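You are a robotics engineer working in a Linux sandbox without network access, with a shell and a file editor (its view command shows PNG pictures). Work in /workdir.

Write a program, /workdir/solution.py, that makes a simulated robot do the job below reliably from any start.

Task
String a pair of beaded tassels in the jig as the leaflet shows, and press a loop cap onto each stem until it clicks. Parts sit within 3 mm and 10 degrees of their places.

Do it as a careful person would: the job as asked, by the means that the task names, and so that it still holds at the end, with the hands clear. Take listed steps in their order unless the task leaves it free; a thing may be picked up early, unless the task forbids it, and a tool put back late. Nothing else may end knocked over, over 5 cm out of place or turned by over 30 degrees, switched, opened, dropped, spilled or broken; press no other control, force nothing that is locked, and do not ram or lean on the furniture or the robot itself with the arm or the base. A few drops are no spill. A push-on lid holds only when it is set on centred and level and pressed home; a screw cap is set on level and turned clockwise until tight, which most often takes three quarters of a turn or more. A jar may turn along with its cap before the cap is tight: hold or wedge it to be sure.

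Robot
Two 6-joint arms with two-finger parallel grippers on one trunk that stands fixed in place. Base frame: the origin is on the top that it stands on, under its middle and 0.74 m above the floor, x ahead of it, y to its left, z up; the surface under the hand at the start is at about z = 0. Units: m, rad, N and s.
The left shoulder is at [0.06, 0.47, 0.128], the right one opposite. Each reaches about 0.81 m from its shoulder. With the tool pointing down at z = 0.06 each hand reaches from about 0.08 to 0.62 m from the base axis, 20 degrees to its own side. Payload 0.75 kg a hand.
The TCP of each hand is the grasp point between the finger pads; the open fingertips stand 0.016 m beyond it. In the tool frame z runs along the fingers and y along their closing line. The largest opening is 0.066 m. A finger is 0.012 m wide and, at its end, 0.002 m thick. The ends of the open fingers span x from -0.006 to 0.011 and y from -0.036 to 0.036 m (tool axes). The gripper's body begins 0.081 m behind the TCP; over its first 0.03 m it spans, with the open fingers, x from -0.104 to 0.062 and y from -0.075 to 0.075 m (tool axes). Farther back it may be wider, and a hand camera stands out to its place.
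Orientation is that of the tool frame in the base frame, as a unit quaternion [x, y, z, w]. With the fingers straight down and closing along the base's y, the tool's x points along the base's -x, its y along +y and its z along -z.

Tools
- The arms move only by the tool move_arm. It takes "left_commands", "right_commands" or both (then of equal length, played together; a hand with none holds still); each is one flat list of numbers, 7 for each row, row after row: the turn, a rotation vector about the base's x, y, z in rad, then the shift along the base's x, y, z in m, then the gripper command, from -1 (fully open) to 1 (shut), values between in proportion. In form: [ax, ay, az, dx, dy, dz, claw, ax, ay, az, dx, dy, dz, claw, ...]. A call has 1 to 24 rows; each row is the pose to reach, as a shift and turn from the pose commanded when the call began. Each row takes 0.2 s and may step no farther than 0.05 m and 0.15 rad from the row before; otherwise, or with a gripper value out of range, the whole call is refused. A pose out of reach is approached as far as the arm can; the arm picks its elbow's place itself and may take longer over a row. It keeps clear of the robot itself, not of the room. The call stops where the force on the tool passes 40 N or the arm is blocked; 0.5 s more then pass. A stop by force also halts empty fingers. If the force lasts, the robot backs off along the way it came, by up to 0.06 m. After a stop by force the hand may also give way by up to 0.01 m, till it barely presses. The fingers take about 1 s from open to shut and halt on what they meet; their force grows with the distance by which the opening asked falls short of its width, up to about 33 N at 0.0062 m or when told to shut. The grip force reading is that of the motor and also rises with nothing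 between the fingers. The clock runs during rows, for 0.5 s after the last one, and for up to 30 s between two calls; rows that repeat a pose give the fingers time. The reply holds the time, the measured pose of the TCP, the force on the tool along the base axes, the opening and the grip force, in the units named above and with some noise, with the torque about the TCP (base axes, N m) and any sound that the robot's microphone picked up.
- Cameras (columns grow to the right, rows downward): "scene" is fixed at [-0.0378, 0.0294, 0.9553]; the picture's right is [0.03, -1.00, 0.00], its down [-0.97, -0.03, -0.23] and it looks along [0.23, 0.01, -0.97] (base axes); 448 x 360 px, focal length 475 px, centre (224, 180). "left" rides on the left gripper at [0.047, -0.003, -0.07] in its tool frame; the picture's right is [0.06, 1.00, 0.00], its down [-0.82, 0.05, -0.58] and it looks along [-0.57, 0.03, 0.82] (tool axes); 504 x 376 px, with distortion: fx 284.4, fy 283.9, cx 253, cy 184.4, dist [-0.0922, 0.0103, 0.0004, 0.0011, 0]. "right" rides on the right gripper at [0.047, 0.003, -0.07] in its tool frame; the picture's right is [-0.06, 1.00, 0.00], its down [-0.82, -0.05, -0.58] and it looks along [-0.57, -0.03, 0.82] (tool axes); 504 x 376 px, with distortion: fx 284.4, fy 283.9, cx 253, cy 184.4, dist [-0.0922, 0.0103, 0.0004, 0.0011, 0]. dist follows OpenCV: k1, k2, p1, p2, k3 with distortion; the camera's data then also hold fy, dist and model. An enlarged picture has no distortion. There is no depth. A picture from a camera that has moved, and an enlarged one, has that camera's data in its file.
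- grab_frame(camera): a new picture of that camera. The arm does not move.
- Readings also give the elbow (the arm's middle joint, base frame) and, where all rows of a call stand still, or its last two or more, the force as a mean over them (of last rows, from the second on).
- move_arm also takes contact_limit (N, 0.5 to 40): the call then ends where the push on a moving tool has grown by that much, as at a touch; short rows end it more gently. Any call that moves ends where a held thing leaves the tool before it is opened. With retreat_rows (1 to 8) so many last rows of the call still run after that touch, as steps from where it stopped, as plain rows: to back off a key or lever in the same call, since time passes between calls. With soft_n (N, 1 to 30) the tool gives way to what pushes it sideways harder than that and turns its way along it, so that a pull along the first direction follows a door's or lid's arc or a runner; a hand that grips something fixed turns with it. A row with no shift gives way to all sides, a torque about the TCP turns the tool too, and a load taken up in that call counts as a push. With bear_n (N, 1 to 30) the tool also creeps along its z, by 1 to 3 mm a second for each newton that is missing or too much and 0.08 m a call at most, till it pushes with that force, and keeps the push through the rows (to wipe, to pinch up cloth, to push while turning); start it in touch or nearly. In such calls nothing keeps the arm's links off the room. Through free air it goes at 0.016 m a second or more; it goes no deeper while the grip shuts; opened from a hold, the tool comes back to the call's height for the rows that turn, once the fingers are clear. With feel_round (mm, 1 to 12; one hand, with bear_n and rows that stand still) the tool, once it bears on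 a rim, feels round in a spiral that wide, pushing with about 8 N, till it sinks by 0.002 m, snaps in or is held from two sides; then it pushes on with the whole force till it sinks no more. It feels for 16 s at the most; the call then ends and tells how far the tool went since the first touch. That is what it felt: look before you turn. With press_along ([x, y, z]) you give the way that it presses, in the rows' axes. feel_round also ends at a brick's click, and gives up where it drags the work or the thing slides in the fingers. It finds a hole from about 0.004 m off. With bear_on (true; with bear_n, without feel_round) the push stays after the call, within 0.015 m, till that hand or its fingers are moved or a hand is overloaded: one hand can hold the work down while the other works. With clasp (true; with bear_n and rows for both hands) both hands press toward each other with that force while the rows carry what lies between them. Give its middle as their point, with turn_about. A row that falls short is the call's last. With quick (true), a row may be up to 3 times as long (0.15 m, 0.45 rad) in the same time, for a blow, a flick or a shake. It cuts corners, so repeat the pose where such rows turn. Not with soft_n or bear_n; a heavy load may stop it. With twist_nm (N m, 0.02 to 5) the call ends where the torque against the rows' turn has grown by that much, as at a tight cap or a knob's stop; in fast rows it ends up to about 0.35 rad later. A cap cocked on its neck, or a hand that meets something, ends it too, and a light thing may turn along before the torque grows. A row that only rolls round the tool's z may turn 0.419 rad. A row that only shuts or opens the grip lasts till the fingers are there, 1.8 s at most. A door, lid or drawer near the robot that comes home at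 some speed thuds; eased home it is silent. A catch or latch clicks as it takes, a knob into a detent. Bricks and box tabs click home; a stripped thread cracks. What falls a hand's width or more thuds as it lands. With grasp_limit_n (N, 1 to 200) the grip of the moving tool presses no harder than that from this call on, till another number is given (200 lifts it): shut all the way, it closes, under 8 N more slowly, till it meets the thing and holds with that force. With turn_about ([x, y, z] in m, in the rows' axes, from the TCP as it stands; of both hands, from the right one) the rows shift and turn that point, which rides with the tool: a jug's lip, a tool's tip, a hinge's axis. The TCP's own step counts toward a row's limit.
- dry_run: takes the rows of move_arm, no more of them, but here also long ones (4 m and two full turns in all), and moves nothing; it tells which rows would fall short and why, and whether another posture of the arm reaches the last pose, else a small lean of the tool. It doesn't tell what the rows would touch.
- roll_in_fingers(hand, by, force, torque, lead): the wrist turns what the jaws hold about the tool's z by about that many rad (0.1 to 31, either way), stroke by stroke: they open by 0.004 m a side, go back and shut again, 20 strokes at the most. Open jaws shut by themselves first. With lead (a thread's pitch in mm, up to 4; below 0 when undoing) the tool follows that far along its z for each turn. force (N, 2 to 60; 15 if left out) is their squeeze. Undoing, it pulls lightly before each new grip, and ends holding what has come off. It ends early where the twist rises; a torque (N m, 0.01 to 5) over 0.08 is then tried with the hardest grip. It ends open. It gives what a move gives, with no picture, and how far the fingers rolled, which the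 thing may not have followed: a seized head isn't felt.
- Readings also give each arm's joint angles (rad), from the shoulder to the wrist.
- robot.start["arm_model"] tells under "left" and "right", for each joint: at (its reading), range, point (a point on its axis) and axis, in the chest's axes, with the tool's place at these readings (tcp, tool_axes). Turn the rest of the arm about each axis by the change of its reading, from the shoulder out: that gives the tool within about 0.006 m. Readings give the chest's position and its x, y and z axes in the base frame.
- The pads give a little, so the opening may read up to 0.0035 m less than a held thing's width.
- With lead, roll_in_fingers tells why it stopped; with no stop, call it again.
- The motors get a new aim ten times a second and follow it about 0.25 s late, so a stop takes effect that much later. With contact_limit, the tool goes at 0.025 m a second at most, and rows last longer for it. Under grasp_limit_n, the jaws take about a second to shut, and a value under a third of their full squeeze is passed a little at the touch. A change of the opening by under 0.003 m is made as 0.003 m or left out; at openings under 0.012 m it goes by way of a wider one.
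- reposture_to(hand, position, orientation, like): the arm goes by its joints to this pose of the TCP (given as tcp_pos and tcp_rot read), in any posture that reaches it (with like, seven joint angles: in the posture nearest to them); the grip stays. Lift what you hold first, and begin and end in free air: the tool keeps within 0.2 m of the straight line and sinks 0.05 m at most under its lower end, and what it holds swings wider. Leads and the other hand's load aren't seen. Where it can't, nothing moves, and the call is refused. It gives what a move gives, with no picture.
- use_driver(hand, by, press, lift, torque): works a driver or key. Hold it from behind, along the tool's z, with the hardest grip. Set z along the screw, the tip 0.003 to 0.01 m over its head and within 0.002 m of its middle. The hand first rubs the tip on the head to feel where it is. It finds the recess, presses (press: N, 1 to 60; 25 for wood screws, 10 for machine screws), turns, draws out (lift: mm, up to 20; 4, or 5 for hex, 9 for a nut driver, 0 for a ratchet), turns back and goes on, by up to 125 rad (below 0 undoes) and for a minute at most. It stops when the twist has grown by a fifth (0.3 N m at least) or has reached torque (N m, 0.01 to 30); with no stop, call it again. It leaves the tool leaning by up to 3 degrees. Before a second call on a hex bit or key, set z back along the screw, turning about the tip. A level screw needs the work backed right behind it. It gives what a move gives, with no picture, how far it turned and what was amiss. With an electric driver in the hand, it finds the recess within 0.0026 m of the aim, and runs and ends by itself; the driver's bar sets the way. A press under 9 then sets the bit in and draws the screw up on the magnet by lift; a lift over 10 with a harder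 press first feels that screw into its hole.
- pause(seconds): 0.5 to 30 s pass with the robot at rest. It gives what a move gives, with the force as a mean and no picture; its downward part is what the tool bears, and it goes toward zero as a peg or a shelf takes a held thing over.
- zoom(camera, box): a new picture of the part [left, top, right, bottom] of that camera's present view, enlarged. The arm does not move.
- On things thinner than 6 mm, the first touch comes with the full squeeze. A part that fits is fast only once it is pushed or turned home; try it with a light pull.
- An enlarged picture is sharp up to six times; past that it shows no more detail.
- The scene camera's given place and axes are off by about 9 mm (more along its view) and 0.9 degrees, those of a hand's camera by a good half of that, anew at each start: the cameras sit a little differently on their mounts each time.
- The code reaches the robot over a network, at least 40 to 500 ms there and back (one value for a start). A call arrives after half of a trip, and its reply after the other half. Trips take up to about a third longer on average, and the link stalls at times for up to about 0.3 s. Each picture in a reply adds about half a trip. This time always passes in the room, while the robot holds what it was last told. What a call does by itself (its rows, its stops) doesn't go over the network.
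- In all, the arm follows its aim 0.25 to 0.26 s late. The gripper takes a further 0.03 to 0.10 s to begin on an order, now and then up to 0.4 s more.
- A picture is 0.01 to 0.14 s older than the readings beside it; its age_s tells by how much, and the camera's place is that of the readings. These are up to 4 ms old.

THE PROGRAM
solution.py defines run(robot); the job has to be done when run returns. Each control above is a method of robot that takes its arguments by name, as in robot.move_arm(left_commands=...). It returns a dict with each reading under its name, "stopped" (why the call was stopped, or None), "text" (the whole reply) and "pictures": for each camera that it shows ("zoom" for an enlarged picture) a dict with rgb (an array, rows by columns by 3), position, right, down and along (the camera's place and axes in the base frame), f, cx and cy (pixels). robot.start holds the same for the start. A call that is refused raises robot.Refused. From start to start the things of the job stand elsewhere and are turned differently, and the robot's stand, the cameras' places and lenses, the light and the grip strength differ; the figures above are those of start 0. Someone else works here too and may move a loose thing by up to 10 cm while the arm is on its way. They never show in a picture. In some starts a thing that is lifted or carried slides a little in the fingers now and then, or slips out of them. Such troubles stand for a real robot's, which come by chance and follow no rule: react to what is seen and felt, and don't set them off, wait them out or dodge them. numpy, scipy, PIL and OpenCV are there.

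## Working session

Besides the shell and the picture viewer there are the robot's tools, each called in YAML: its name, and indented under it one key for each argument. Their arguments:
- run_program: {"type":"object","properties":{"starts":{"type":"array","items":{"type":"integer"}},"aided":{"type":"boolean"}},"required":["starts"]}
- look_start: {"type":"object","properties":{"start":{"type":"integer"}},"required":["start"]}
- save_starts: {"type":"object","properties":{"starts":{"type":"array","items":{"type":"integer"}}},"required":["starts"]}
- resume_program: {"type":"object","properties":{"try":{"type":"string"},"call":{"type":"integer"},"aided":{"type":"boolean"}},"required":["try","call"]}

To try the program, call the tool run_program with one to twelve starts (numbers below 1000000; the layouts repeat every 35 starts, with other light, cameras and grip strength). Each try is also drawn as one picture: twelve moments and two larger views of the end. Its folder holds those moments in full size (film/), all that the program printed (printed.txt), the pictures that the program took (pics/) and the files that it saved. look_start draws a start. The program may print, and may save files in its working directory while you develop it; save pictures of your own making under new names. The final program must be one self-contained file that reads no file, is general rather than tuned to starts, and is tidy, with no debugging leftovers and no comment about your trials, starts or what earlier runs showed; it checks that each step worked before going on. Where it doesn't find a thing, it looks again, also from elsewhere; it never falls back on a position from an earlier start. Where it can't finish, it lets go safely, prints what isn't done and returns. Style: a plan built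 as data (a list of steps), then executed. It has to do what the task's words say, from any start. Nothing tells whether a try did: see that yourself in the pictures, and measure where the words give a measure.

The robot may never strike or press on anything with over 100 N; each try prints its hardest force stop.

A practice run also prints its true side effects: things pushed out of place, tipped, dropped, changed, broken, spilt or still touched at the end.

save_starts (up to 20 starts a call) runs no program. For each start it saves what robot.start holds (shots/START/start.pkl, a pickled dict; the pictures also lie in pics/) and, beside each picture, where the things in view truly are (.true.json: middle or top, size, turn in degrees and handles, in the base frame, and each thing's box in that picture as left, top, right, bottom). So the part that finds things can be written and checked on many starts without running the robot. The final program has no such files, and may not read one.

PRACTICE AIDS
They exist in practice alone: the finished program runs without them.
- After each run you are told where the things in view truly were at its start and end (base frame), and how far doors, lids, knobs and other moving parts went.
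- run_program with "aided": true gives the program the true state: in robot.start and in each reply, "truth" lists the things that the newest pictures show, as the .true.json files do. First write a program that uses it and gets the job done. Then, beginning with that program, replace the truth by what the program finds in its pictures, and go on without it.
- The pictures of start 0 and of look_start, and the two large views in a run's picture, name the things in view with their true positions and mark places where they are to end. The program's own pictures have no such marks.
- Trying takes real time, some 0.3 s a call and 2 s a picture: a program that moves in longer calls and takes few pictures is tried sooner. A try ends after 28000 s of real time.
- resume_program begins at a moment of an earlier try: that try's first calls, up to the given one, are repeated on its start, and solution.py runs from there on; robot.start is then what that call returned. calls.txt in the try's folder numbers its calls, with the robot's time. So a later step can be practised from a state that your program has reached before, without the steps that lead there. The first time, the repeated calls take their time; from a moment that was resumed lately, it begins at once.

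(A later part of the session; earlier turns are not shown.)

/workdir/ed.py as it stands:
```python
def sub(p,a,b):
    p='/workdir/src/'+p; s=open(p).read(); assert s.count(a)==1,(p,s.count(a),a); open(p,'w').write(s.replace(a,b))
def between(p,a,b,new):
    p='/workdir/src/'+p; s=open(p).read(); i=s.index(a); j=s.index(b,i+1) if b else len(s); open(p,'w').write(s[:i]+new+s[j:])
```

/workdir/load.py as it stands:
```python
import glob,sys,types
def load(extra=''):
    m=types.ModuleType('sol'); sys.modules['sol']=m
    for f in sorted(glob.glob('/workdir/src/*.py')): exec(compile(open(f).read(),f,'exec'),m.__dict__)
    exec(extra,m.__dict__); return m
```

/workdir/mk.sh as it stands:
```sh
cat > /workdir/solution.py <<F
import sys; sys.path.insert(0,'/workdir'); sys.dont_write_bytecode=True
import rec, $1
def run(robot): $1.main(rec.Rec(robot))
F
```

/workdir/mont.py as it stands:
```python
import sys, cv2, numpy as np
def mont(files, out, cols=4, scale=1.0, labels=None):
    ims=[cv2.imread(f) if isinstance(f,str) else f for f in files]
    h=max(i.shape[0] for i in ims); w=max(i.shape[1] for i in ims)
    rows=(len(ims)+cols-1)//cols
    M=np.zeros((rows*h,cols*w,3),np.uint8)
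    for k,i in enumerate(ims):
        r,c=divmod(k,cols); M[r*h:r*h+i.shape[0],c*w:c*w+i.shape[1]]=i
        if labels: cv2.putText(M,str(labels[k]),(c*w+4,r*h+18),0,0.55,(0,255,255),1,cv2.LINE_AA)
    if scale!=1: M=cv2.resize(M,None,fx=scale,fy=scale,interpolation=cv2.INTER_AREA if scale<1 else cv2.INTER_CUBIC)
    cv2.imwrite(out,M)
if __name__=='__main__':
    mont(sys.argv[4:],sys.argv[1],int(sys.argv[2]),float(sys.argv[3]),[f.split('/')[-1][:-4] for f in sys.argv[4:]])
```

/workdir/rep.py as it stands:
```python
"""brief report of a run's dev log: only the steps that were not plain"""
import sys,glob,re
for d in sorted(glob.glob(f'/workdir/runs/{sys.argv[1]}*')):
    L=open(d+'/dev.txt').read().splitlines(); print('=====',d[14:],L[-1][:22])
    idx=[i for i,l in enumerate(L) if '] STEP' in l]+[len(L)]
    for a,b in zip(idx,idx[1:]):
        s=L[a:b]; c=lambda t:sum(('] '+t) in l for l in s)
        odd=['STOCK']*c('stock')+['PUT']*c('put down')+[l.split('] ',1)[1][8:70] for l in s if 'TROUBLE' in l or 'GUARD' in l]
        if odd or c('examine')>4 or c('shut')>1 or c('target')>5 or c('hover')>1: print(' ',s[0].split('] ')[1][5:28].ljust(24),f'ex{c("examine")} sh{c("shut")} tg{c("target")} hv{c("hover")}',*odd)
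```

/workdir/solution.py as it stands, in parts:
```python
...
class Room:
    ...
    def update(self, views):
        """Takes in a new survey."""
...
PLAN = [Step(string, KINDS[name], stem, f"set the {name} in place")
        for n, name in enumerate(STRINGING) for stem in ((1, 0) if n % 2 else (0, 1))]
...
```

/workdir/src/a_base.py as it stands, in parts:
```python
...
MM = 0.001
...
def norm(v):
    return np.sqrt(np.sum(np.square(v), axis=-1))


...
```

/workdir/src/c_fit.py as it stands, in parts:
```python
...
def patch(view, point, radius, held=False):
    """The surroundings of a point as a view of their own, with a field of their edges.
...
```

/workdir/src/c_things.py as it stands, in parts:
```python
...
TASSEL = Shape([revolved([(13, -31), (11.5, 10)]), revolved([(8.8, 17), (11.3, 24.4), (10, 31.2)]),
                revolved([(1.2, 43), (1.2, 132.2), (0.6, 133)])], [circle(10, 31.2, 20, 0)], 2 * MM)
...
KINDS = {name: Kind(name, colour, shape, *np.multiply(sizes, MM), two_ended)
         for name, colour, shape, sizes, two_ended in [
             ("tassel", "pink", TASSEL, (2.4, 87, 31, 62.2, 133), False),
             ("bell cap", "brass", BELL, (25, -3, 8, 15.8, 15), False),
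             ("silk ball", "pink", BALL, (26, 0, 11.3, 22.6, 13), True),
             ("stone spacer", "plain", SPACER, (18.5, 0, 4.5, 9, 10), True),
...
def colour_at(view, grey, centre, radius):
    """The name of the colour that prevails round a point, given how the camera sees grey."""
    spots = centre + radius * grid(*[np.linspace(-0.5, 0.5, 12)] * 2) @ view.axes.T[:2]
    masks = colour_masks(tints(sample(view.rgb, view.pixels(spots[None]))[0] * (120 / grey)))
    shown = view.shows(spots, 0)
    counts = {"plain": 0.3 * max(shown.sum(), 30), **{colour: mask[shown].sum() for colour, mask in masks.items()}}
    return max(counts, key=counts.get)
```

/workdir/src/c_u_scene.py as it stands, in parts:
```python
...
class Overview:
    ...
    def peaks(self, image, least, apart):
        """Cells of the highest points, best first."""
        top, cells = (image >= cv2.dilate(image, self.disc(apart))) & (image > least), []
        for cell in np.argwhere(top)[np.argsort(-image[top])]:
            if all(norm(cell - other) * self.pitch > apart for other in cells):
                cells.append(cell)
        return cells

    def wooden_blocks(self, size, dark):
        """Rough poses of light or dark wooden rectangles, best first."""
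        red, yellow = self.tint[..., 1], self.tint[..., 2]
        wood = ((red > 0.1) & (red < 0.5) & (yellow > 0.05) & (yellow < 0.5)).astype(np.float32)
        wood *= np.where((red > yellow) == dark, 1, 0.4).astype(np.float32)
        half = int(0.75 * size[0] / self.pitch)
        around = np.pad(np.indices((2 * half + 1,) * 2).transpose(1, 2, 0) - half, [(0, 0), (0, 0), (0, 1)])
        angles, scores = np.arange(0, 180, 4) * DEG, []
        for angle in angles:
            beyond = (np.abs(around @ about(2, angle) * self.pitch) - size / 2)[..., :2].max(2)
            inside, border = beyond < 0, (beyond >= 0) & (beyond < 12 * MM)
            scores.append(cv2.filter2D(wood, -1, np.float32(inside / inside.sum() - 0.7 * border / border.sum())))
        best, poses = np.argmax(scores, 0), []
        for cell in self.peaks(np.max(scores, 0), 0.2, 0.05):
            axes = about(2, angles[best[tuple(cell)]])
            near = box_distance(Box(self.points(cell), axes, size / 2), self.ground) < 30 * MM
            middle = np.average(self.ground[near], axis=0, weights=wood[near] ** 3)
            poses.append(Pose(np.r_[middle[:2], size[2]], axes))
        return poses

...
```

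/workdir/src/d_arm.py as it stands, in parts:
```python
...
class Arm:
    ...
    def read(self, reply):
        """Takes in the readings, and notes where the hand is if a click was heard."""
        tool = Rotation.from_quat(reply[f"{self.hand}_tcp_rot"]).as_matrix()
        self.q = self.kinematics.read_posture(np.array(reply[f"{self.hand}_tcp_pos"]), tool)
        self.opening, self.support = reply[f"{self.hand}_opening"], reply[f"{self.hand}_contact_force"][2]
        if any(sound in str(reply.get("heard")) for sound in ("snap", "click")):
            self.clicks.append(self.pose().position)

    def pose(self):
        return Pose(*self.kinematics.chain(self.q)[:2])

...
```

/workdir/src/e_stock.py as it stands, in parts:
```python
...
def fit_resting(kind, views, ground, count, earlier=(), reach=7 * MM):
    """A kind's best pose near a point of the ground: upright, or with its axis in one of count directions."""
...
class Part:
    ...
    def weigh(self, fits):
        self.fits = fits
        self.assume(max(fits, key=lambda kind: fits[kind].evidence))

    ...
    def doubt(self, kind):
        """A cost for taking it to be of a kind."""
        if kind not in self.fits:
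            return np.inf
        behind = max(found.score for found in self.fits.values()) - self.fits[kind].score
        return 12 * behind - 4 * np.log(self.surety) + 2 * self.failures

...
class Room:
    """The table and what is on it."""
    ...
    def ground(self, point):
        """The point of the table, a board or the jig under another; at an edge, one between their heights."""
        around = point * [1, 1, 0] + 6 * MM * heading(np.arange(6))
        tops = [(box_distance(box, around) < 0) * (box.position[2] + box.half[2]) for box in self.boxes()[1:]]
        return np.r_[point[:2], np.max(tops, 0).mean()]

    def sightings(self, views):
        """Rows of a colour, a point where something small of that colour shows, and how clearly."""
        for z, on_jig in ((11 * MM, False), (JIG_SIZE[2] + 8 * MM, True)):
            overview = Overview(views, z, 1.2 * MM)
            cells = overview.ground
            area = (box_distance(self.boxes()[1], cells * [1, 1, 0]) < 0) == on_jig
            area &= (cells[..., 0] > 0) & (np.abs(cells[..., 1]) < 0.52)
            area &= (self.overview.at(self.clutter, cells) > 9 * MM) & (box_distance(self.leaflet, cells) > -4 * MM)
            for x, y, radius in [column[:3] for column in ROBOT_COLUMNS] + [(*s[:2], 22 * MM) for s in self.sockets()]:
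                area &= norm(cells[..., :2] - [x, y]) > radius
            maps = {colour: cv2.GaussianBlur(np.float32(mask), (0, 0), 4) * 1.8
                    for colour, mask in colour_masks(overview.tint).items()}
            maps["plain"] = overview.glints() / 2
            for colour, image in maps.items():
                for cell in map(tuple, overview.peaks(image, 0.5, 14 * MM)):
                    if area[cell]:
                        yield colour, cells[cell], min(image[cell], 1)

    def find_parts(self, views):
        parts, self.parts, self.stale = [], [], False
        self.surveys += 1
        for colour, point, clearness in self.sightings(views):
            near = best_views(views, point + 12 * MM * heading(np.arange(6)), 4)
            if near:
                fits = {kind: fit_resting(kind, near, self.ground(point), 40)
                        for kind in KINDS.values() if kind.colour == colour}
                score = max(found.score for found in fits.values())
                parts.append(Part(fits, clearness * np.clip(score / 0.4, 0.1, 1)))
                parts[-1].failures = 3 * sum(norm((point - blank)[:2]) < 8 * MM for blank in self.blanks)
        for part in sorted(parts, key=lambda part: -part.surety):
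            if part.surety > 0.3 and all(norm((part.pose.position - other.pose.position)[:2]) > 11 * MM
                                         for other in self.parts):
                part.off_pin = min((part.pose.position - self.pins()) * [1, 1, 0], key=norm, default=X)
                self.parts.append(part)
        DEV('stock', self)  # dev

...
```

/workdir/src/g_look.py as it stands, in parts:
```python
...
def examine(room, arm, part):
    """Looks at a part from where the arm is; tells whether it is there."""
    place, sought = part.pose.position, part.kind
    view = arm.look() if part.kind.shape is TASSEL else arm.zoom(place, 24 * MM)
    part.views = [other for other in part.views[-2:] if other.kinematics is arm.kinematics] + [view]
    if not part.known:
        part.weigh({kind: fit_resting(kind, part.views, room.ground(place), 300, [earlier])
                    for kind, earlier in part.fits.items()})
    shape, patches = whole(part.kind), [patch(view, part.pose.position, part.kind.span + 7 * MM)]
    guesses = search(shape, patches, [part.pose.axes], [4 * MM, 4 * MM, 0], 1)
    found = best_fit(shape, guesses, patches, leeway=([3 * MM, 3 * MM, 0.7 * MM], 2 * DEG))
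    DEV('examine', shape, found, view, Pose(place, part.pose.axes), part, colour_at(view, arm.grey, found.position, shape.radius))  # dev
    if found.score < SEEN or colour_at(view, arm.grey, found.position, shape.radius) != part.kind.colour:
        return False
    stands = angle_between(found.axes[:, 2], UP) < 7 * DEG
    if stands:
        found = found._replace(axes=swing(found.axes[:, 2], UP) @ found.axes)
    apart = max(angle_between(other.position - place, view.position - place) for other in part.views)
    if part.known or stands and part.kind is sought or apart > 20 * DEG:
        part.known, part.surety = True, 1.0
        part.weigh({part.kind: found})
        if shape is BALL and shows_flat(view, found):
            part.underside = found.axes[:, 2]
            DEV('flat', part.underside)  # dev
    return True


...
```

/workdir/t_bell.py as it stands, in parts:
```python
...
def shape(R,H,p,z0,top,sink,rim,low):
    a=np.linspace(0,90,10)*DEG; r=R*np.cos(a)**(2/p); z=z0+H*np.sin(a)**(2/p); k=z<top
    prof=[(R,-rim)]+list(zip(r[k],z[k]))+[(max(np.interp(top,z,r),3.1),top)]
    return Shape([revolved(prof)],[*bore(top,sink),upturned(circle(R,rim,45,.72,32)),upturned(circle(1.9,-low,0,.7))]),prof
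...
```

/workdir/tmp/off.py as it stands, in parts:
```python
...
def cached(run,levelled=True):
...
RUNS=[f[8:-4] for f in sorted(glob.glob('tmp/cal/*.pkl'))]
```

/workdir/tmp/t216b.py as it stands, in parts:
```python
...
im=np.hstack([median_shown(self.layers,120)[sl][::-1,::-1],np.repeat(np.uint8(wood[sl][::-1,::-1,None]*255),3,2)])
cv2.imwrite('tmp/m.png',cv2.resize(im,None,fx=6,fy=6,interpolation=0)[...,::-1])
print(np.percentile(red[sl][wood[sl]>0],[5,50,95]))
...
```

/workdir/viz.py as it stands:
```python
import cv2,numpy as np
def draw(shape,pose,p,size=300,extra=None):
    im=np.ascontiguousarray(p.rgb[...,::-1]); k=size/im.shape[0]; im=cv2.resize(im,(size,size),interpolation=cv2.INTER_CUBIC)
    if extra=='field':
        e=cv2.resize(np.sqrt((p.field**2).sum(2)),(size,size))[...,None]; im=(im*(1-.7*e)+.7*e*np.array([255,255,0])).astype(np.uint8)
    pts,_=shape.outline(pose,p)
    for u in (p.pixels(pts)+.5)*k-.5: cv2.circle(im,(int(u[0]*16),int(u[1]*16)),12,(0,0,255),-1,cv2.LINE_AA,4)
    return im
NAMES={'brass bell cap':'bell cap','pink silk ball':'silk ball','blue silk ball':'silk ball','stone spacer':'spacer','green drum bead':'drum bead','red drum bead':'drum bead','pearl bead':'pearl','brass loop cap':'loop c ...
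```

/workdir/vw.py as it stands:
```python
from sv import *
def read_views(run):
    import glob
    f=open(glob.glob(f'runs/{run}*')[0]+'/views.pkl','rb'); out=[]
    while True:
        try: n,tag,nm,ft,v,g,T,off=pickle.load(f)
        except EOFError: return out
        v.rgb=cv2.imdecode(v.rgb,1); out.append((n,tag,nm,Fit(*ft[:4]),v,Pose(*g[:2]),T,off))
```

```bash
cd /workdir && python3 rep.py 036 | cut -c1-150; python3 rep.py 035 | grep -i "tassel\|====" | cut -c1-150; cat full.py devlog.py seg.sh; cat > tmp/cnt.py <<'E'
import glob
for d in sorted(glob.glob('runs/037*')):
    L=open(d+'/calls.txt').read().splitlines(); print(d,L[-1])
E
python3 tmp/cnt.py
```

```text
===== 036_start137 [741 1330s 3065r] targ
  1 set the tassel in pla  ex2 sh2 tg3 hv1 PUT
  13 set the pearl in pla  ex17 sh1 tg3 hv1 STOCK STOCK STOCK
===== 036_start139 [696 1232s 2930r] targ
  1 set the tassel in pla  ex3 sh2 tg3 hv1 PUT
  6 set the stone spacer   ex6 sh1 tg3 hv1
  7 set the stone spacer   ex7 sh2 tg3 hv1 STOCK
  11 set the stone spacer  ex2 sh1 tg3 hv1 STOCK
===== 036_start140 [665 1103s 2640r] targ
  2 set the bell cap in p  ex1 sh1 tg5 hv2
  3 set the bell cap in p  ex3 sh1 tg5 hv2
  4 set the silk ball in   ex8 sh3 tg6 hv1 PUT PUT a move was halted (left hand out of reach, approached as far a
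  6 set the stone spacer   ex1 sh1 tg5 hv2
===== 036_start141 [630 1038s 2683r] targ
  4 set the silk ball in   ex1 sh1 tg5 hv2
  15 turn the loop and pr  ex0 sh4 tg9 hv4 the loop does not run along the jig
  16 set the loop cap on   ex4 sh1 tg3 hv1 STOCK
===== 036_start144 [555 939s 2419r] targe
  1 set the tassel in pla  ex4 sh2 tg3 hv1 PUT
  15 turn the loop and pr  ex0 sh2 tg5 hv2
===== 036_start149 [638 1061s 2637r] targ
  0 set the tassel in pla  ex1 sh1 tg5 hv2
  1 set the tassel in pla  ex2 sh2 tg3 hv1 PUT
  3 set the bell cap in p  ex1 sh1 tg5 hv2
  4 set the silk ball in   ex5 sh2 tg4 hv1 PUT
  5 set the silk ball in   ex2 sh1 tg5 hv2
  11 set the stone spacer  ex3 sh1 tg3 hv1 a move was halted (left hand out of reach, approached as far a
===== 036_start154 [598 979s 2483r] targe
  4 set the silk ball in   ex5 sh2 tg3 hv1 PUT
  7 set the stone spacer   ex2 sh1 tg3 hv1 STOCK
===== 036_start156 [570 1139s 2674r] targ
  4 set the silk ball in   ex5 sh2 tg3 hv1 PUT
  15 turn the loop and pr  ex0 sh2 tg5 hv2
===== 036_start166 [739 1260s 2946r] targ
  4 set the silk ball in   ex9 sh3 tg19 hv7 PUT PUT the silk ball does not go on
  5 set the silk ball in   ex1 sh1 tg5 hv2
  11 set the stone spacer  ex2 sh1 tg3 hv1 STOCK
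===== 036_start172 [565 1114s 2604r] targ
  1 set the tassel in pla  ex2 sh2 tg3 hv1 PUT
===== 036_start174 [622 1124s 2673r] targ
  1 set the tassel in pla  ex2 sh2 tg3 hv1 PUT
  7 set the stone spacer   ex2 sh1 tg3 hv1 a move was halted (left hand out of reach, approached as far a
  16 set the loop cap on   ex4 sh1 tg5 hv1 STOCK
===== 036_start179 [571 931s 2365r] targe
  1 set the tassel in pla  ex3 sh2 tg3 hv1 PUT
===== 035_start100 [496 773s 1862r] targe
===== 035_start102 [581 1075s 2154r] GUAR
  1 set the tassel in pla  ex4 sh2 tg3 hv1 PUT
===== 035_start103 [515 824s 1875r] targe
  1 set the tassel in pla  ex1 sh1 tg7 hv3
===== 035_start104 [813 1533s 3079r] GUAR
  1 set the tassel in pla  ex2 sh2 tg3 hv1 PUT
===== 035_start105 [594 1028s 2265r] targ
===== 035_start106 [692 1124s 2521r] targ
===== 035_start109 [797 1323s 2734r] targ
  1 set the tassel in pla  ex3 sh2 tg3 hv1 PUT
===== 035_start114 [526 1086s 2181r] targ
  1 set the tassel in pla  ex2 sh2 tg3 hv1 PUT
===== 035_start116 [544 866s 1976r] targe
===== 035_start119 [630 1102s 2255r] targ
===== 035_start121 [556 950s 1999r] targe
===== 035_start131 [785 1213s 2566r] targ
  0 set the tassel in pla  ex1 sh1 tg7 hv3
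from load import load
S=load(); import devlog,time
def main(robot):
    devlog.ST.update(robot=robot,n=0,t0=time.time(),troubles=0); devlog.ST.pop('f',None)
    try: S.run(robot)
    except devlog.Guard: print('GUARD')
"""development only: prints and pictures"""
import sys,numpy as np,cv2,time,pickle
import sol; from sol import *
from viz import draw
np.set_printoptions(precision=1,suppress=True,linewidth=200)
ST={'n':0,'robot':None,'off':np.zeros(3),'t0':time.time()}
def out(*a):
    r=ST['robot']
    if 'f' not in ST: ST['f']=open('dev.txt','w')
    print(f'[{r.n} {r.clock:.0f}s {time.time()-ST["t0"]:.0f}r]',*a,file=ST['f'],flush=True)
def save(tag,im):
    ST['n']+=1; cv2.putText(im,f"{ST['n']} {tag}",(3,14),0,.45,(0,255,255),1,cv2.LINE_AA); cv2.imwrite(f"d{ST['n']:03d}_{tag.split()[0]}.jpg",im)
def near_truth(p,r=.03):
    T=ST['robot'].last.get('truth',[]); return [(t['name'].split()[-2][:5],*[int(round(v)) for v in (np.array(t['centre'])+ST['off']-p)*1e3],t['tilt']) for t in T if norm((np.array(t['centre'])+ST['off']-p)[:2])<r and 'jig' not in t['name']]
def name_of(sh): return next((k.name for k in KINDS.values() if k.shape is sh),'loop cap' if sh is LOOPED_CAP else 'socket' if sh is SOCKET else 'rod')
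def DEV(tag,*a):
    r=ST['robot']
    if tag in('examine','held','target'):
        sh,f,view,g=a[:4]; nm=name_of(sh)
        c=f.position+(f.axes[:,2]*.04 if sh is TASSEL and tag=='examine' else 0); rad=(.1 if tag=='examine' else .04) if sh is TASSEL else sh.extent+5*MM
        save(f'{tag} {nm} {f.score:.2f}',draw(sh,f,patch(view,c,rad),220))
        tilt=f'pitch {np.arctan2(f.axes[0,2],-f.axes[2,2])/DEG:.0f} roll {np.arcsin(f.axes[1,2])/DEG:.0f}' if tag=='held' else f'tilt {angle_between(f.axes[:,2],UP)/DEG:.0f}'
        out(tag,nm,f'#{ST["n"]} {f.score:.2f} at',f.position*1e3,'moved',(f.position-g.position)*1e3,f'turned {angle_between(f.axes[:,2],g.axes[:,2])/DEG:.0f}' if tag=='held' else '',tilt,*([near_truth(f.position,.012),{k.name[:5]:round(x.evidence) for k,x in a[4].fits.items()},len(a[4].views)] if tag=='examine' else []),f'loop {np.arctan2(f.axes[1,0],f.axes[0,0])/DEG%180:.0f}' if sh is LOOPED_CAP and tag=='target' else '',*a[5:])
        with open('views.pkl','ab') as fh:
            v=copy.copy(view); v.rgb=cv2.imencode('.png',view.rgb)[1]; pickle.dump((ST['n'],tag,nm,tuple(f),v,tuple(g),r.last.get('truth',[]),ST['off']),fh)
    elif tag=='stock':
        room=a[0]; j=[t for t in r.start.get('truth',[]) if 'jig' in t['name']]
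        if j: ST['off']=(room.jig.position-j[0]['centre'])*[1,1,0]
        out(tag,'jig',room.jig.position*1e3,f'yaw {np.arctan2(room.jig.axes[1,0],room.jig.axes[0,0])/DEG%180:.0f} off',ST['off']*1e3,' '.join(f'{p.kind.name[:5]}({p.pose.position[0]*1e3:.0f},{p.pose.position[1]*1e3:.0f}){p.surety:.1f}' for p in room.parts))
    elif tag=='pick':
        p,b=a; out(tag,p.kind.name,p.pose.position*1e3,f'known {p.known}',b.arm.hand,f'direct {b.direct} cost {b.cost:.1f}')
    elif tag=='grasp':
        arm,g=a; out(tag,'miss',arm.miss(g.tool,PAD_SPOTS[1])*1e3,f'cost {g.cost:.1f} jaws {g.jaws*1e3:.0f} tilt {angle_between(g.tool.axes[:,2],-UP)/DEG:.0f} pitch {np.arctan2(g.held.axes[0,2],-g.held.axes[2,2])/DEG:.0f} spot',g.held.position*1e3)
    elif tag=='shut':
        arm,=a; out(tag,f'opening {arm.opening*1e3:.1f} force',r.last[arm.hand+'_finger_force'],r.last['stopped'] or '')
    elif tag in('hover','down'):
        arm,g,e=a; out(tag,'miss',arm.miss(g,e)*1e3,'F',r.last[arm.hand+'_contact_force'],f'op {arm.opening*1e3:.1f}',r.last['stopped'] or '',r.last.get('heard',''))
    elif tag=='done':
        arm,stem=a; out(tag,near_truth(stem.socket*[1,1,0])[-3:])
    elif tag=='STEP':
        room,step=a; i=next(i for i,x in enumerate(PLAN) if x is step); out(tag,i,step.words,step.stem); dump(room,f'state{i}.pkl')
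    elif tag=='TROUBLE' and not isinstance(a[0],Trouble):
        import traceback; out(tag,*traceback.format_exception(a[0]))
    else: out(tag,*a)
    ST['troubles']=ST.get('troubles',0)+(tag=='TROUBLE')
    if ST['troubles']>ST.get('allowed',6) or time.time()-ST['t0']>ST.get('limit',9000): out('GUARD'); raise Guard()
class Guard(Exception): pass
def named(): return {'robot':ST['robot'],**KINDS}
def dump(room,f):
    N={id(v):k for k,v in named().items()}
    class P(pickle.Pickler):
        def persistent_id(s,o): return N.get(id(o))
    room.overview.layers=None; P(open(f,'wb')).dump((room,ST['off'],ST['robot'].n))
def restore(f):
    class U(pickle.Unpickler):
        def persistent_load(s,k): return named()[k]
    room,ST['off'],n=U(open(f,'rb')).load(); ST['robot'].n=n; ST['robot'].last=ST['robot'].start; return room
sol.DEV=DEV
# seg.sh RUN step [grep -v pattern]
sed -n "/\] STEP $2 /,/\] STEP $(($2+1)) /p" $(ls -d /workdir/runs/$1* | head -1)/dev.txt | grep -v "${3:-zzzz}" | sed 's/ [0-9]*s [0-9]*r\]/]/; s/  */ /g; s/\[ /[/g' | cut -c1-${4:-170}
runs/037_start210 633 1033.4 s move_arm
runs/037_start211 642 1134.3 s move_arm
runs/037_start212 546 970.5 s move_arm
runs/037_start213 536 854.2 s move_arm
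runs/037_start214 584 854.7 s move_arm
runs/037_start215 560 960.3 s move_arm
runs/037_start216 590 1200.9 s move_arm
runs/037_start217 537 823.3 s move_arm
runs/037_start218 569 889.0 s move_arm
runs/037_start219 651 1076.3 s move_arm
runs/037_start220 510 773.8 s move_arm
runs/037_start221 721 1260.1 s move_arm
```

```bash
cd /workdir && cp -r src old/src_037 && cat > tmp/e.py <<'E'
import ed
ed.sub('c_u_scene.py',"inside, border = beyond < 0, (beyond >= 0) & (beyond < 12 * MM)","inside, border = (beyond < 0) & (beyond > -15 * MM), (beyond >= 0) & (beyond < 12 * MM)")
ed.sub('e_stock.py','''        for part in sorted(parts, key=lambda part: -part.surety):
            if part.surety > 0.3 and all(norm((part.pose.position - other.pose.position)[:2]) > 11 * MM
                                         for other in self.parts):
''','''        for part in sorted(parts, key=lambda part: -part.surety):
            same = [other for other in self.parts if norm((part.pose.position - other.pose.position)[:2]) < 11 * MM]
            if same:
                same[0].fits = {**part.fits, **same[0].fits}
            elif part.surety > 0.3:
''')
ed.sub('e_stock.py','''        """Rows of a colour, a point where something small of that colour shows, and how clearly."""
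''','''        """Rows of a colour, a point where something small of that colour shows, and how clearly.

        Fainter signs count when surveys have not led to the part that is sought."""
        keenness = 1 + 0.3 * max(self.fruitless - 1, 0)
''')
ed.sub('e_stock.py','''overview.peaks(image, 0.5, 14 * MM)):
                    if area[cell]:
                        yield colour, cells[cell], min(image[cell], 1)''','''overview.peaks(image * keenness, 0.5, 14 * MM)):
                    if area[cell]:
                        yield colour, cells[cell], min(image[cell] * keenness, 1)''')
ed.sub('g_look.py','''    if not part.known:
        part.weigh({kind: fit_resting(kind, part.views, room.ground(place), 300, [earlier])
                    for kind, earlier in part.fits.items()})
''','''    if not part.known:
        fits = {kind: fit_resting(kind, part.views, room.ground(place), 300, [earlier])
                for kind, earlier in part.fits.items()}
        part.weigh({kind: found for kind, found in fits.items()
                    if colour_at(view, arm.grey, found.position, kind.shape.radius) == kind.colour} or fits)
''')
E
PYTHONPATH=. python3 tmp/e.py; sh seg.sh 036_start137 13 "pick" 220
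```

```text
[447] STEP 13 set the pearl in place 1
[450] examine stone spacer #114 0.62 at [251.4 -183.8 0.9] moved [0.5 -0.8 -14. ] tilt 5 [('pearl', 0, 5, 14, 0)] {'stone': 46, 'pearl': 43} 1 plain
[454] examine stone spacer #115 0.58 at [429.1 209.2 21.5] moved [5.1 0.5 13.4] tilt 80 [] {'stone': 27, 'pearl': 3} 1 plain
[459] examine stone spacer #116 0.25 at [113.3 -376.3 7.3] moved [5.9 -3. -7.5] tilt 64 [] {'stone': 1, 'pearl': -1} 1 plain
[463] examine stone spacer #117 0.12 at [431.3 208.8 16.9] moved [0.5 0.1 6.6] tilt 81 [] {'stone': 1, 'pearl': -2} 2 plain
[466] examine stone spacer #118 0.32 at [154.3 -422.9 9. ] moved [-5.2 11. 4.3] tilt 91 [] {'stone': 3, 'pearl': 2} 1 plain
[506] stock jig [269.4 115.8 39.9] yaw 19 off [4.4 1.8 0. ] spare(307,251)1.0 spare(310,-72)0.9 loop (347,-82)0.9 pearl(251,-184)0.8 loop (261,231)0.7 stone(197,54)0.4 pearl(105,-375)0.3
[509] examine stone spacer #119 0.67 at [251.2 -183.9 1.5] moved [0.2 -0.4 -13.4] tilt 5 [('pearl', 0, 5, 14, 0)] {'stone': 48, 'pearl': 44} 1 plain
[512] examine stone spacer #120 0.43 at [197.8 60.3 9. ] moved [1.8 10.8 4.7] tilt 34 [] {'stone': 6, 'pearl': 3} 1 plain
[515] examine pearl #121 0.25 at [210.4 49.8 10.8] moved [9.9 7.5 2.3] tilt 78 [] {'stone': -10, 'pearl': -5} 2 plain
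[518] examine stone spacer #122 0.37 at [116.2 -374.3 8. ] moved [10.8 0.3 -2.2] tilt 70 [] {'stone': 2, 'pearl': 1} 1 plain
[520] examine pearl #123 0.24 at [104.7 -376. 6.2] moved [-0.1 -2.6 -0.9] tilt 87 [] {'stone': -11, 'pearl': -4} 2 plain
[561] stock jig [269.3 116.7 40. ] yaw 19 off [4.3 2.7 0. ] spare(307,251)1.0 loop (346,-83)0.9 pearl(251,-184)0.9 spare(310,-72)0.9 loop (261,231)0.7 stone(173,-502)0.5 stone(163,-421)0.4 stone(481,-200)0.3
[564] examine stone spacer #124 0.65 at [251.1 -183.9 1.2] moved [0.1 -0.2 -13.5] tilt 4 [('pearl', 0, 6, 14, 0)] {'stone': 49, 'pearl': 43} 1 plain
[567] examine stone spacer #125 0.50 at [500.6 -192.8 7.9] moved [11.3 13.5 -6.6] tilt 75 [] {'stone': 9, 'pearl': 2} 1 plain
[570] examine stone spacer #126 0.16 at [500.9 -194. 12.1] moved [7.5 5.1 3.6] tilt 76 [] {'stone': 10, 'pearl': 5} 2 plain
[574] examine stone spacer #127 0.27 at [165.5 -433. 11. ] moved [4.1 2.7 2.8] tilt 79 [] {'stone': 4, 'pearl': 1} 1 plain
[580] examine stone spacer #128 0.28 at [162.6 -503.2 9.5] moved [0.8 4.5 0.6] tilt 64 [] {'stone': 3, 'pearl': -1} 1 plain
[621] stock jig [269.2 116.8 40.1] yaw 19 off [4.2 2.8 0. ] spare(307,251)1.0 spare(310,-70)0.9 loop (346,-83)0.9 pearl(251,-184)0.9 loop (261,231)0.7 stone(496,-200)0.7 pearl(424,209)0.6 stone(170,-435)0.4
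[624] examine pearl #129 0.71 at [250.6 -183.6 15.3] moved [-0.5 -0.1 0.9] tilt 0 [('pearl', 1, 5, 0, 0)] {'stone': 43, 'pearl': 45} 1 plain
[626] examine pearl #130 0.73 at [250.5 -183.4 15.4] moved [-0.1 0.3 0.1] tilt 0 [('pearl', 1, 5, 0, 0)] {'pearl': 43} 2 plain
[630] grasp miss [-0.4 1.4 1.6] cost 3.1 jaws 28 tilt 25 pitch 25 spot [4. 0. 12.5]
[631] shut opening 15.6 force 27.4 
[633] held pearl #131 0.71 at [2.8 0.2 14.5] moved [0.6 -0.7 0.1] turned 0 pitch 25 roll -0 
[635] target rod #132 0.66 at [220.5 96.4 179.6] moved [-0.9 1.7 -0. ] tilt 1 brass
[637] target rod #133 0.66 at [220.8 96.2 179.7] moved [-0.6 1.6 -0. ] tilt 0 brass
[637] crossing [220.8 96.2 179.9] [0.2]
[639] held pearl #134 0.71 at [2.6 -0. 14.9] moved [-0.1 -0.2 0.4] turned 1 pitch 25 roll -0 
[640] hover miss [0.3 0.4 0.1] F [2.9, 20.6, 4.5] op 15.6 
[641] down miss [-0. -0.9 -0.8] F [3.8, 22.2, 4.0] op 15.6 
[642] held pearl #135 0.63 at [2.6 0. 14.9] moved [-0. 0. -0.] turned 0 pitch 25 roll -1 
[643] down miss [-0.6 -1.5 0.4] F [3.9, 19.5, 4.1] op 15.6 
[644] held pearl #136 0.68 at [2.6 -0. 14.8] moved [0. -0. -0.1] turned 0 pitch 25 roll -1 
[647] target pearl #137 0.74 at [221. 96.5 163.6] moved [0.2 0.3 0.1] tilt 1 plain
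[647] done [('drum', 0, 3, 135, 0), ('stone', 0, 3, 150, 0), ('pearl', 0, 3, 162, 0)]
[647] STEP 14 set the loop cap on 1
```

```bash
cd /workdir && cat > tmp/troom.py <<'E'
from off import *
from sol import *
NAME={'pink tassel':'tassel','brass bell cap':'bell cap','stone spacer':'stone spacer','green drum bead':'drum bead','pearl bead':'pearl','pink silk ball':'silk ball','brass loop cap':'loop cap'}
for run in RUNS[int(sys.argv[1])::2]:
    arms,sv,feats,things=cached(run)
    t=time.time()
    try: room=Room(arms,sv[0],feats)
    except Exception as e: print(run,'ERR',e); continue
    jig=[t for t in things if 'jig' in t['name']][0]; off=(room.jig.position-jig['centre'])*[1,1,0]
    out=f'{run[4:]} jig {room.jig.score:.2f} boards {[round(float(b.score),2) for b in room.boards]} n{len(room.parts)} {time.time()-t:.0f}s'
    for th in things:
        if th['name'] not in NAME: continue
        k=KINDS[NAME[th['name']]]; c=np.array(th['centre'])+off
        ps=[p for p in room.parts if norm((p.pose.position-c)[:2])<0.014]
        d=min([p.doubt(k) for p in ps],default=np.inf)
        if d>2.2 or len(ps)!=1 or len(ps[0].fits)>2: out+=f' | {k.name} {d:.1f} {[(p.kind.name,len(p.fits)) for p in ps]}'
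    n=[]
    for room.fruitless in (1,2,3): n.append(len(list(room.sightings(sv[0]))))
    print(out,n,flush=True)
E
export PYTHONPATH=.:tmp:$PYTHONPATH OMP_NUM_THREADS=1; time (python3 tmp/troom.py 0 > tmp/s1.txt 2>&1 & python3 tmp/troom.py 1 > tmp/s2.txt 2>&1; wait); cat tmp/s1.txt tmp/s2.txt
```

```text
Still running in the background as job /tmp/bash_jobs.1000/bea3a866cfcf (pid 13125).
```

```bash
cd /workdir; cat tmp/s1.txt tmp/s2.txt
```

```text
start100 jig 0.60 boards [0.71, 0.69] n21 124s | loop cap 1.2 [('loop cap', 4)] [23, 26, 27]
start103 jig 0.67 boards [0.68, 0.68] n19 107s [20, 23, 25]
start105 jig 0.67 boards [0.66, 0.69] n22 123s | silk ball 0.0 [('silk ball', 2), ('stone spacer', 2)] | loop cap 2.3 [('loop cap', 4)] [23, 24, 26]
start109 jig 0.72 boards [0.68, 0.56] n21 109s [22, 24, 26]
start116 jig 0.60 boards [0.68, 0.66] n21 66s [21, 24, 30]
start121 jig 0.70 boards [0.68, 0.69] n20 76s | loop cap 0.3 [('loop cap', 4)] [22, 24, 30]
start137 jig 0.63 boards [0.62, 0.58] n20 70s [22, 25, 31]
start102 jig 0.70 boards [0.64, 0.58] n19 128s [20, 23, 29]
start104 jig 0.65 boards [0.67, 0.6] n21 119s | stone spacer 3.8 [('pearl', 2)] | stone spacer 2.5 [('pearl', 2)] [22, 23, 25]
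start106 jig 0.61 boards [0.63, 0.66] n24 115s | drum bead 0.7 [('drum bead', 3)] [25, 26, 30]
start114 jig 0.65 boards [0.67, 0.67] n19 102s | loop cap 2.3 [('loop cap', 2)] [20, 21, 27]
start119 jig 0.63 boards [0.67, 0.62] n22 71s [22, 28, 32]
start131 jig 0.59 boards [0.69, 0.63] n23 75s [23, 24, 27]
start139 jig 0.68 boards [0.61, 0.67] n22 76s | stone spacer 3.0 [('pearl', 2)] | stone spacer 2.3 [('pearl', 2)] [24, 25, 29]
```

```bash
cd /workdir && kill -- -$(cat /tmp/bash_jobs.1000/bea3a866cfcf/pid); cat > tas.py <<'E'
from load import load
S=load(); import devlog,time
def main(robot):
    devlog.ST.update(robot=robot,n=0,t0=time.time(),troubles=0); devlog.ST.pop('f',None)
    del S.PLAN[2:]
    try: S.run(robot)
    except devlog.Guard: print('GUARD')
E
sh mk.sh tas; cat solution.py; cat rec.py; sh seg.sh 035_start131 0 "pick"; sh seg.sh 035_start103 1 pick; sh seg.sh 036_start149 0 pick
```

```text
import sys; sys.path.insert(0,'/workdir'); sys.dont_write_bytecode=True
import rec, tas
def run(robot): tas.main(rec.Rec(robot))
"""development only: records calls for replay"""
import pickle,cv2,numpy as np,time
def pack(r):
    r=dict(r)
    if 'pictures' in r: r['pictures']={k:{**v,'rgb':cv2.imencode('.png',v['rgb'],[cv2.IMWRITE_PNG_COMPRESSION,1])[1]} for k,v in r['pictures'].items()}
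    return r
def unpack(r):
    r=dict(r)
    if 'pictures' in r: r['pictures']={k:{**v,'rgb':cv2.imdecode(v['rgb'],1)} for k,v in r['pictures'].items()}
    return r
class Rec:
    def __init__(s,robot):
        s._r=robot; s.start=robot.start; s.Refused=robot.Refused; s.f=open('log.pkl','wb'); s.n=0; s.clock=0; s.truth={}; s.put(('start',{},pack(robot.start)))
    def put(s,x): pickle.dump(x,s.f); s.f.flush()
    def __getattr__(s,name):
        def call(**kw):
            try: r=getattr(s._r,name)(**kw)
            except s.Refused as e:
                s.put((name,kw,{'refused':str(e)})); raise
            s.n+=1; s.clock=r.get('clock',s.clock); s.last=r; s.put((name,kw,pack(r))); return r
        return call
def read(run):
    out=[]; f=open(run+'/log.pkl','rb')
    while True:
        try: out.append(pickle.load(f))
        except Exception: return out
class End(BaseException): pass
class Replay:
    class Refused(Exception): pass
    def __init__(s,run): s.L=read(run); s.start=unpack(s.L[0][2]); s.i=0; s.n=0; s.clock=0
    def __getattr__(s,name):
        def call(**kw):
            s.i+=1
            if s.i>=len(s.L) or s.L[s.i][0]!=name: raise End(f'replay ends at {s.i}: {name}')
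            r=s.L[s.i][2]
            if 'refused' in r: raise s.Refused(r['refused'])
            s.n+=1; s.clock=r.get('clock',s.clock); s.last=r; return unpack(r)
        return call
[40] STEP 0 set the tassel in place 0
[42] examine tassel #1 0.49 at [309.7 267.6 38.4] moved [-0.7 -0.1 1.1] tilt 0 [('pink', 1, -1, 52, 0)] {'tasse': 31, 'silk ': 29} 1 pink
[45] grasp miss [0.3 -0.2 0.6] cost 0.3 jaws 21 tilt 5 pitch 5 spot [-3.6 0. 94.7]
[46] shut opening 1.3 force 33.3 
[48] held tassel #2 0.19 at [8. -1.2 96.2] moved [11.1 0.8 0.6] turned 5 pitch -1 roll -0 
[50] target socket #3 0.73 at [210.2 49.2 39.9] moved [-0.6 0.5 -0.1] tilt 1 plain
[52] target socket #4 0.75 at [210. 49.9 39.9] moved [-0.7 1.2 -0.1] tilt 1 plain
[52] crossing [210.4 49.7 40.9] [0.3]
[54] held tassel #5 0.20 at [8.9 -1.2 95.4] moved [0.9 -0. -0.8] turned 1 pitch -1 roll -0 
[58] hover miss [-0.4 0.2 -0.3] F [-2.4, 5.8, -3.3] op 1.3 
[59] down miss [1.4 -1.6 7.6] F [1.5, -3.1, 12.9] op 1.3 
[61] held tassel #6 0.21 at [-2.7 -0.2 95.9] moved [-11.6 1.1 0.4] turned 7 pitch 5 roll -1 
[63] target socket #7 0.78 at [210.4 49.6 39.9] moved [0. -0.1 -0.1] tilt 2 plain
[65] target socket #8 0.63 at [210.2 49.7 39.8] moved [-0.2 0. -0.2] tilt 1 plain
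[65] crossing [210.2 49.7 39.8] [0.1]
[67] held tassel #9 0.22 at [-2.1 0.3 95.9] moved [0.7 0.5 0. ] turned 1 pitch 4 roll -1 
[70] hover miss [0.3 -0.1 0.3] F [-1.5, 4.3, -3.0] op 1.3 
[71] down miss [1.8 -2.1 7.1] F [3.8, -8.6, 14.5] op 1.3 
[73] held tassel #10 0.23 at [-3.3 0. 96. ] moved [-1.2 -0.3 0.1] turned 1 pitch 5 roll -1 
[75] target socket #11 0.78 at [210.1 49.9 39.9] moved [-0.1 0.2 -0.1] tilt 2 plain
[77] target socket #12 0.64 at [209.9 49.7 39.8] moved [-0.3 0. -0.2] tilt 2 plain
[77] crossing [209.9 49.8 39.5] [0.2]
[79] held tassel #13 0.28 at [-2.1 0.5 94.5] moved [1.2 0.5 -1.5] turned 1 pitch 5 roll -1 
[83] hover miss [-0.4 0.6 0.1] F [-5.3, 14.1, -5.0] op 1.3 
[84] down miss [2.3 -0.6 -0.4] F [1.0, -3.0, 4.9] op 1.3 
[85] held tassel #14 0.31 at [-2.3 0.8 95.2] moved [-0.2 0.3 0.7] turned 1 pitch 4 roll -1 
[86] down miss [2. -0.5 0.7] F [0.2, -3.3, 4.3] op 1.3 
[87] down miss [1.5 0.3 -0.2] F [2.1, -3.9, 5.3] op 1.3 
[88] held tassel #15 0.33 at [-2.3 1.2 95. ] moved [-0. 0.4 -0.2] turned 0 pitch 4 roll -1 
[91] target rod #16 0.74 at [209.5 50.4 178. ] moved [-0.4 0.6 0. ] tilt 0 brass
[91] done [('pink', 1, 0, 96, 0)]
[91] STEP 1 set the tassel in place 1
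[66] STEP 1 set the tassel in place 1
[69] examine tassel #9 0.53 at [368. -278.3 38.6] moved [0.1 0.6 0.3] tilt 0 [('pink', -1, -1, 51, 0)] {'tasse': 32, 'silk ': 23} 1 pink
[73] grasp miss [0.1 -0. 0.1] cost 0.3 jaws 21 tilt 5 pitch 5 spot [-3.6 0. 94.7]
[74] shut opening 1.0 force 33.3 
[76] held tassel #10 0.37 at [-0.2 -0.4 97. ] moved [4. 0.8 0.3] turned 7 pitch -1 roll -0 
[78] target socket #11 0.65 at [197.1 -34.9 40. ] moved [0.5 -0.2 -0. ] tilt 1 plain
[80] target socket #12 0.71 at [196.3 -34.7 40. ] moved [-0.3 0. -0. ] tilt 1 plain
[80] crossing [196.7 -34.8 40.3] [0.5]
[82] held tassel #13 0.34 at [0.8 0. 96.8] moved [1. 0.5 -0.2] turned 2 pitch -3 roll -1 
[88] hover miss [0.6 -0.5 1.7] F [-2.2, -9.8, -5.1] op 1.0 
[89] down miss [-1.2 3.6 7.8] F [1.2, 8.3, 15.2] op 1.0 
[91] held tassel #14 0.28 at [5.8 -0.2 96.7] moved [5. -0.3 -0.1] turned 3 pitch -6 roll -0 
[93] target socket #15 0.67 at [196.7 -34.8 39.9] moved [0.1 -0. -0.1] tilt 1 plain
[95] target socket #16 0.69 at [196.4 -35.4 40. ] moved [-0.3 -0.6 -0. ] tilt 0 plain
[95] crossing [196.3 -34.9 41. ] [0.2]
[97] held tassel #17 0.27 at [-3.8 -0.3 97.3] moved [-9.7 -0.1 0.6] turned 8 pitch 2 roll -0 
[99] hover miss [0.3 0.4 -0.9] F [3.5, 11.2, 2.6] op 1.3 
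[100] down miss [0.2 3.4 7.4] F [0.5, 4.0, 15.1] op 1.0 
[102] held tassel #18 0.28 at [-7.7 -0.6 96.5] moved [-3.8 -0.4 -0.8] turned 5 pitch 7 roll 0 
[104] target socket #19 0.71 at [196.2 -35. 39.9] moved [-0.1 -0.1 -0.1] tilt 1 plain
[106] target socket #20 0.64 at [196.6 -35.1 39.9] moved [0.3 -0.2 -0.1] tilt 0 plain
[106] crossing [196.4 -35.1 40.1] [0.3]
[108] held tassel #21 0.35 at [-6.6 -0.4 96.3] moved [1.1 0.2 -0.2] turned 0 pitch 6 roll 0 
[109] hover miss [-0. 0.2 1.3] F [0.8, 2.0, 4.4] op 1.3 
[110] down miss [-1.1 1. 0.7] F [-0.8, 2.1, 4.0] op 1.3 
[111] held tassel #22 0.37 at [-6.3 -0.4 95.2] moved [0.3 0.1 -1.1] turned 0 pitch 7 roll 0 
[112] down miss [-1.3 0. 0.2] F [0.1, 4.5, 4.2] op 1.3 
[113] down miss [-1. 0. 1.4] F [-0.1, 3.0, 4.7] op 1.3 
[114] held tassel #23 0.35 at [-6.8 -0. 94.8] moved [-0.5 0.3 -0.3] turned 1 pitch 8 roll -0 
[117] target rod #24 0.67 at [197.8 -35.2 178. ] moved [1.4 -0.1 0. ] tilt 0 brass
[117] done [('pink', 1, 0, 96, 0)]
[117] STEP 2 set the bell cap in place 1
[40] STEP 0 set the tassel in place 0
[42] examine tassel #1 0.50 at [364.8 358.3 38.1] moved [-0.6 -0.2 1.7] tilt 0 [('pink', -2, 0, 52, 0)] {'tasse': 31, 'silk ': 26} 1 pink
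[46] grasp miss [0.2 0.3 2.6] cost 0.3 jaws 21 tilt 5 pitch 5 spot [-3.6 0. 94.7]
[47] shut opening 1.2 force 33.3 
[49] held tassel #2 0.33 at [-5.9 0.1 96.7] moved [-1.4 1. -0.9] turned 2 pitch 7 roll -0 
[51] target socket #3 0.77 at [283.9 91.2 39.8] moved [-0.2 -0.3 -0.2] tilt 2 plain
[54] target socket #4 0.68 at [284.1 91.5 39.9] moved [0. 0. -0.1] tilt 1 plain
[54] crossing [284.1 91.3 40.4] [0.2]
[57] held tassel #5 0.34 at [-5.2 0.1 96.3] moved [0.7 0.1 -0.4] turned 1 pitch 6 roll -0 
[58] hover miss [0.5 0. 0.2] F [0.7, -1.6, 3.9] op 1.2 
[59] down miss [2. -3.2 9.5] F [1.3, -2.4, 16.4] op 1.4 
[61] held tassel #6 0.39 at [-5. 0.1 96.1] moved [0.2 -0. -0.2] turned 0 pitch 5 roll -0 
[63] target socket #7 0.70 at [284.1 91.2 39.9] moved [-0. -0.1 -0.1] tilt 1 plain
[66] target socket #8 0.73 at [284.2 91.4 39.9] moved [0.1 0.1 -0.1] tilt 1 plain
[66] crossing [284.1 91.3 39.8] [0.2]
[69] held tassel #9 0.33 at [-4.8 0.2 95.8] moved [0.2 0.1 -0.3] turned 0 pitch 5 roll -0 
[71] hover miss [0.1 0.4 0. ] F [-5.1, 9.0, -3.9] op 1.2 
[72] down miss [-1. 0.3 -0.1] F [0.8, -1.1, 3.8] op 1.2 
[73] held tassel #10 0.38 at [-5.4 0.2 95.8] moved [-0.6 0. -0. ] turned 1 pitch 6 roll -0 
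[74] down miss [-1. -0.4 -0.1] F [0.7, 0.0, 3.4] op 1.2 
[75] down miss [-1.4 -0.4 0.3] F [1.4, -2.1, 7.6] op 1.2 
[76] held tassel #11 0.37 at [-6.6 0.6 96. ] moved [-1.2 0.4 0.3] turned 2 pitch 8 roll -1 
[79] target rod #12 0.66 at [285.5 91.3 178. ] moved [1.3 -0. -0. ] tilt 0 brass
[79] done [('pink', 0, 0, 96, 0)]
[79] STEP 1 set the tassel in place 1
```

```bash
cd /workdir && cat viz.py sv.py; cat > tmp/ttas.py <<'E'
from vw import *
from viz import draw
from mont import mont
ims=[]
for run,ns in (('035_start131',(2,5,6,9,13,15)),('035_start103',(10,13,14,17,18,21))):
    for n,tag,nm,f,v,g,T,off in read_views(run):
        if n in ns:
            p=patch(v,f.position,0.028); im=draw(TASSEL,f,p,400); cv2.putText(im,f'{run} {n} {f.score:.2f}',(3,14),0,.45,(0,255,255),1); ims.append(im)
mont(ims,'tmp/m.png',4)
E
export PYTHONPATH=.:tmp:$PYTHONPATH; python3 tmp/ttas.py
```

```text
import cv2,numpy as np
def draw(shape,pose,p,size=300,extra=None):
    im=np.ascontiguousarray(p.rgb[...,::-1]); k=size/im.shape[0]; im=cv2.resize(im,(size,size),interpolation=cv2.INTER_CUBIC)
    if extra=='field':
        e=cv2.resize(np.sqrt((p.field**2).sum(2)),(size,size))[...,None]; im=(im*(1-.7*e)+.7*e*np.array([255,255,0])).astype(np.uint8)
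    pts,_=shape.outline(pose,p)
    for u in (p.pixels(pts)+.5)*k-.5: cv2.circle(im,(int(u[0]*16),int(u[1]*16)),12,(0,0,255),-1,cv2.LINE_AA,4)
    return im
NAMES={'brass bell cap':'bell cap','pink silk ball':'silk ball','blue silk ball':'silk ball','stone spacer':'spacer','green drum bead':'drum bead','red drum bead':'drum bead','pearl bead':'pearl','brass loop cap':'loop cap'}
"""dev: survey views of a logged run"""
from load import load
S=load(); from sol import *
import rec,pickle,os
np.set_printoptions(precision=2,suppress=True,linewidth=200)
def survey_views(run,n=24):
    L=rec.read('runs/'+run); start=rec.unpack(L[0][2]); K={h:Kinematics(start,h) for h in HANDS}; views=[]; last=start; truth={}
    for name,kw,r in L:
        for t in r.get('truth',[]) if len(views)<n else []: truth.setdefault((t['name'],tuple(t['centre'])),t)
        if 'left_opening' in r: last=r
        if name=='grab_frame' and len(views)<n:
            h=kw['camera']; views.append(View(rec.unpack(r)['pictures'][h],K[h],last[h+'_opening']))
    return K,views,list(truth.values())
```

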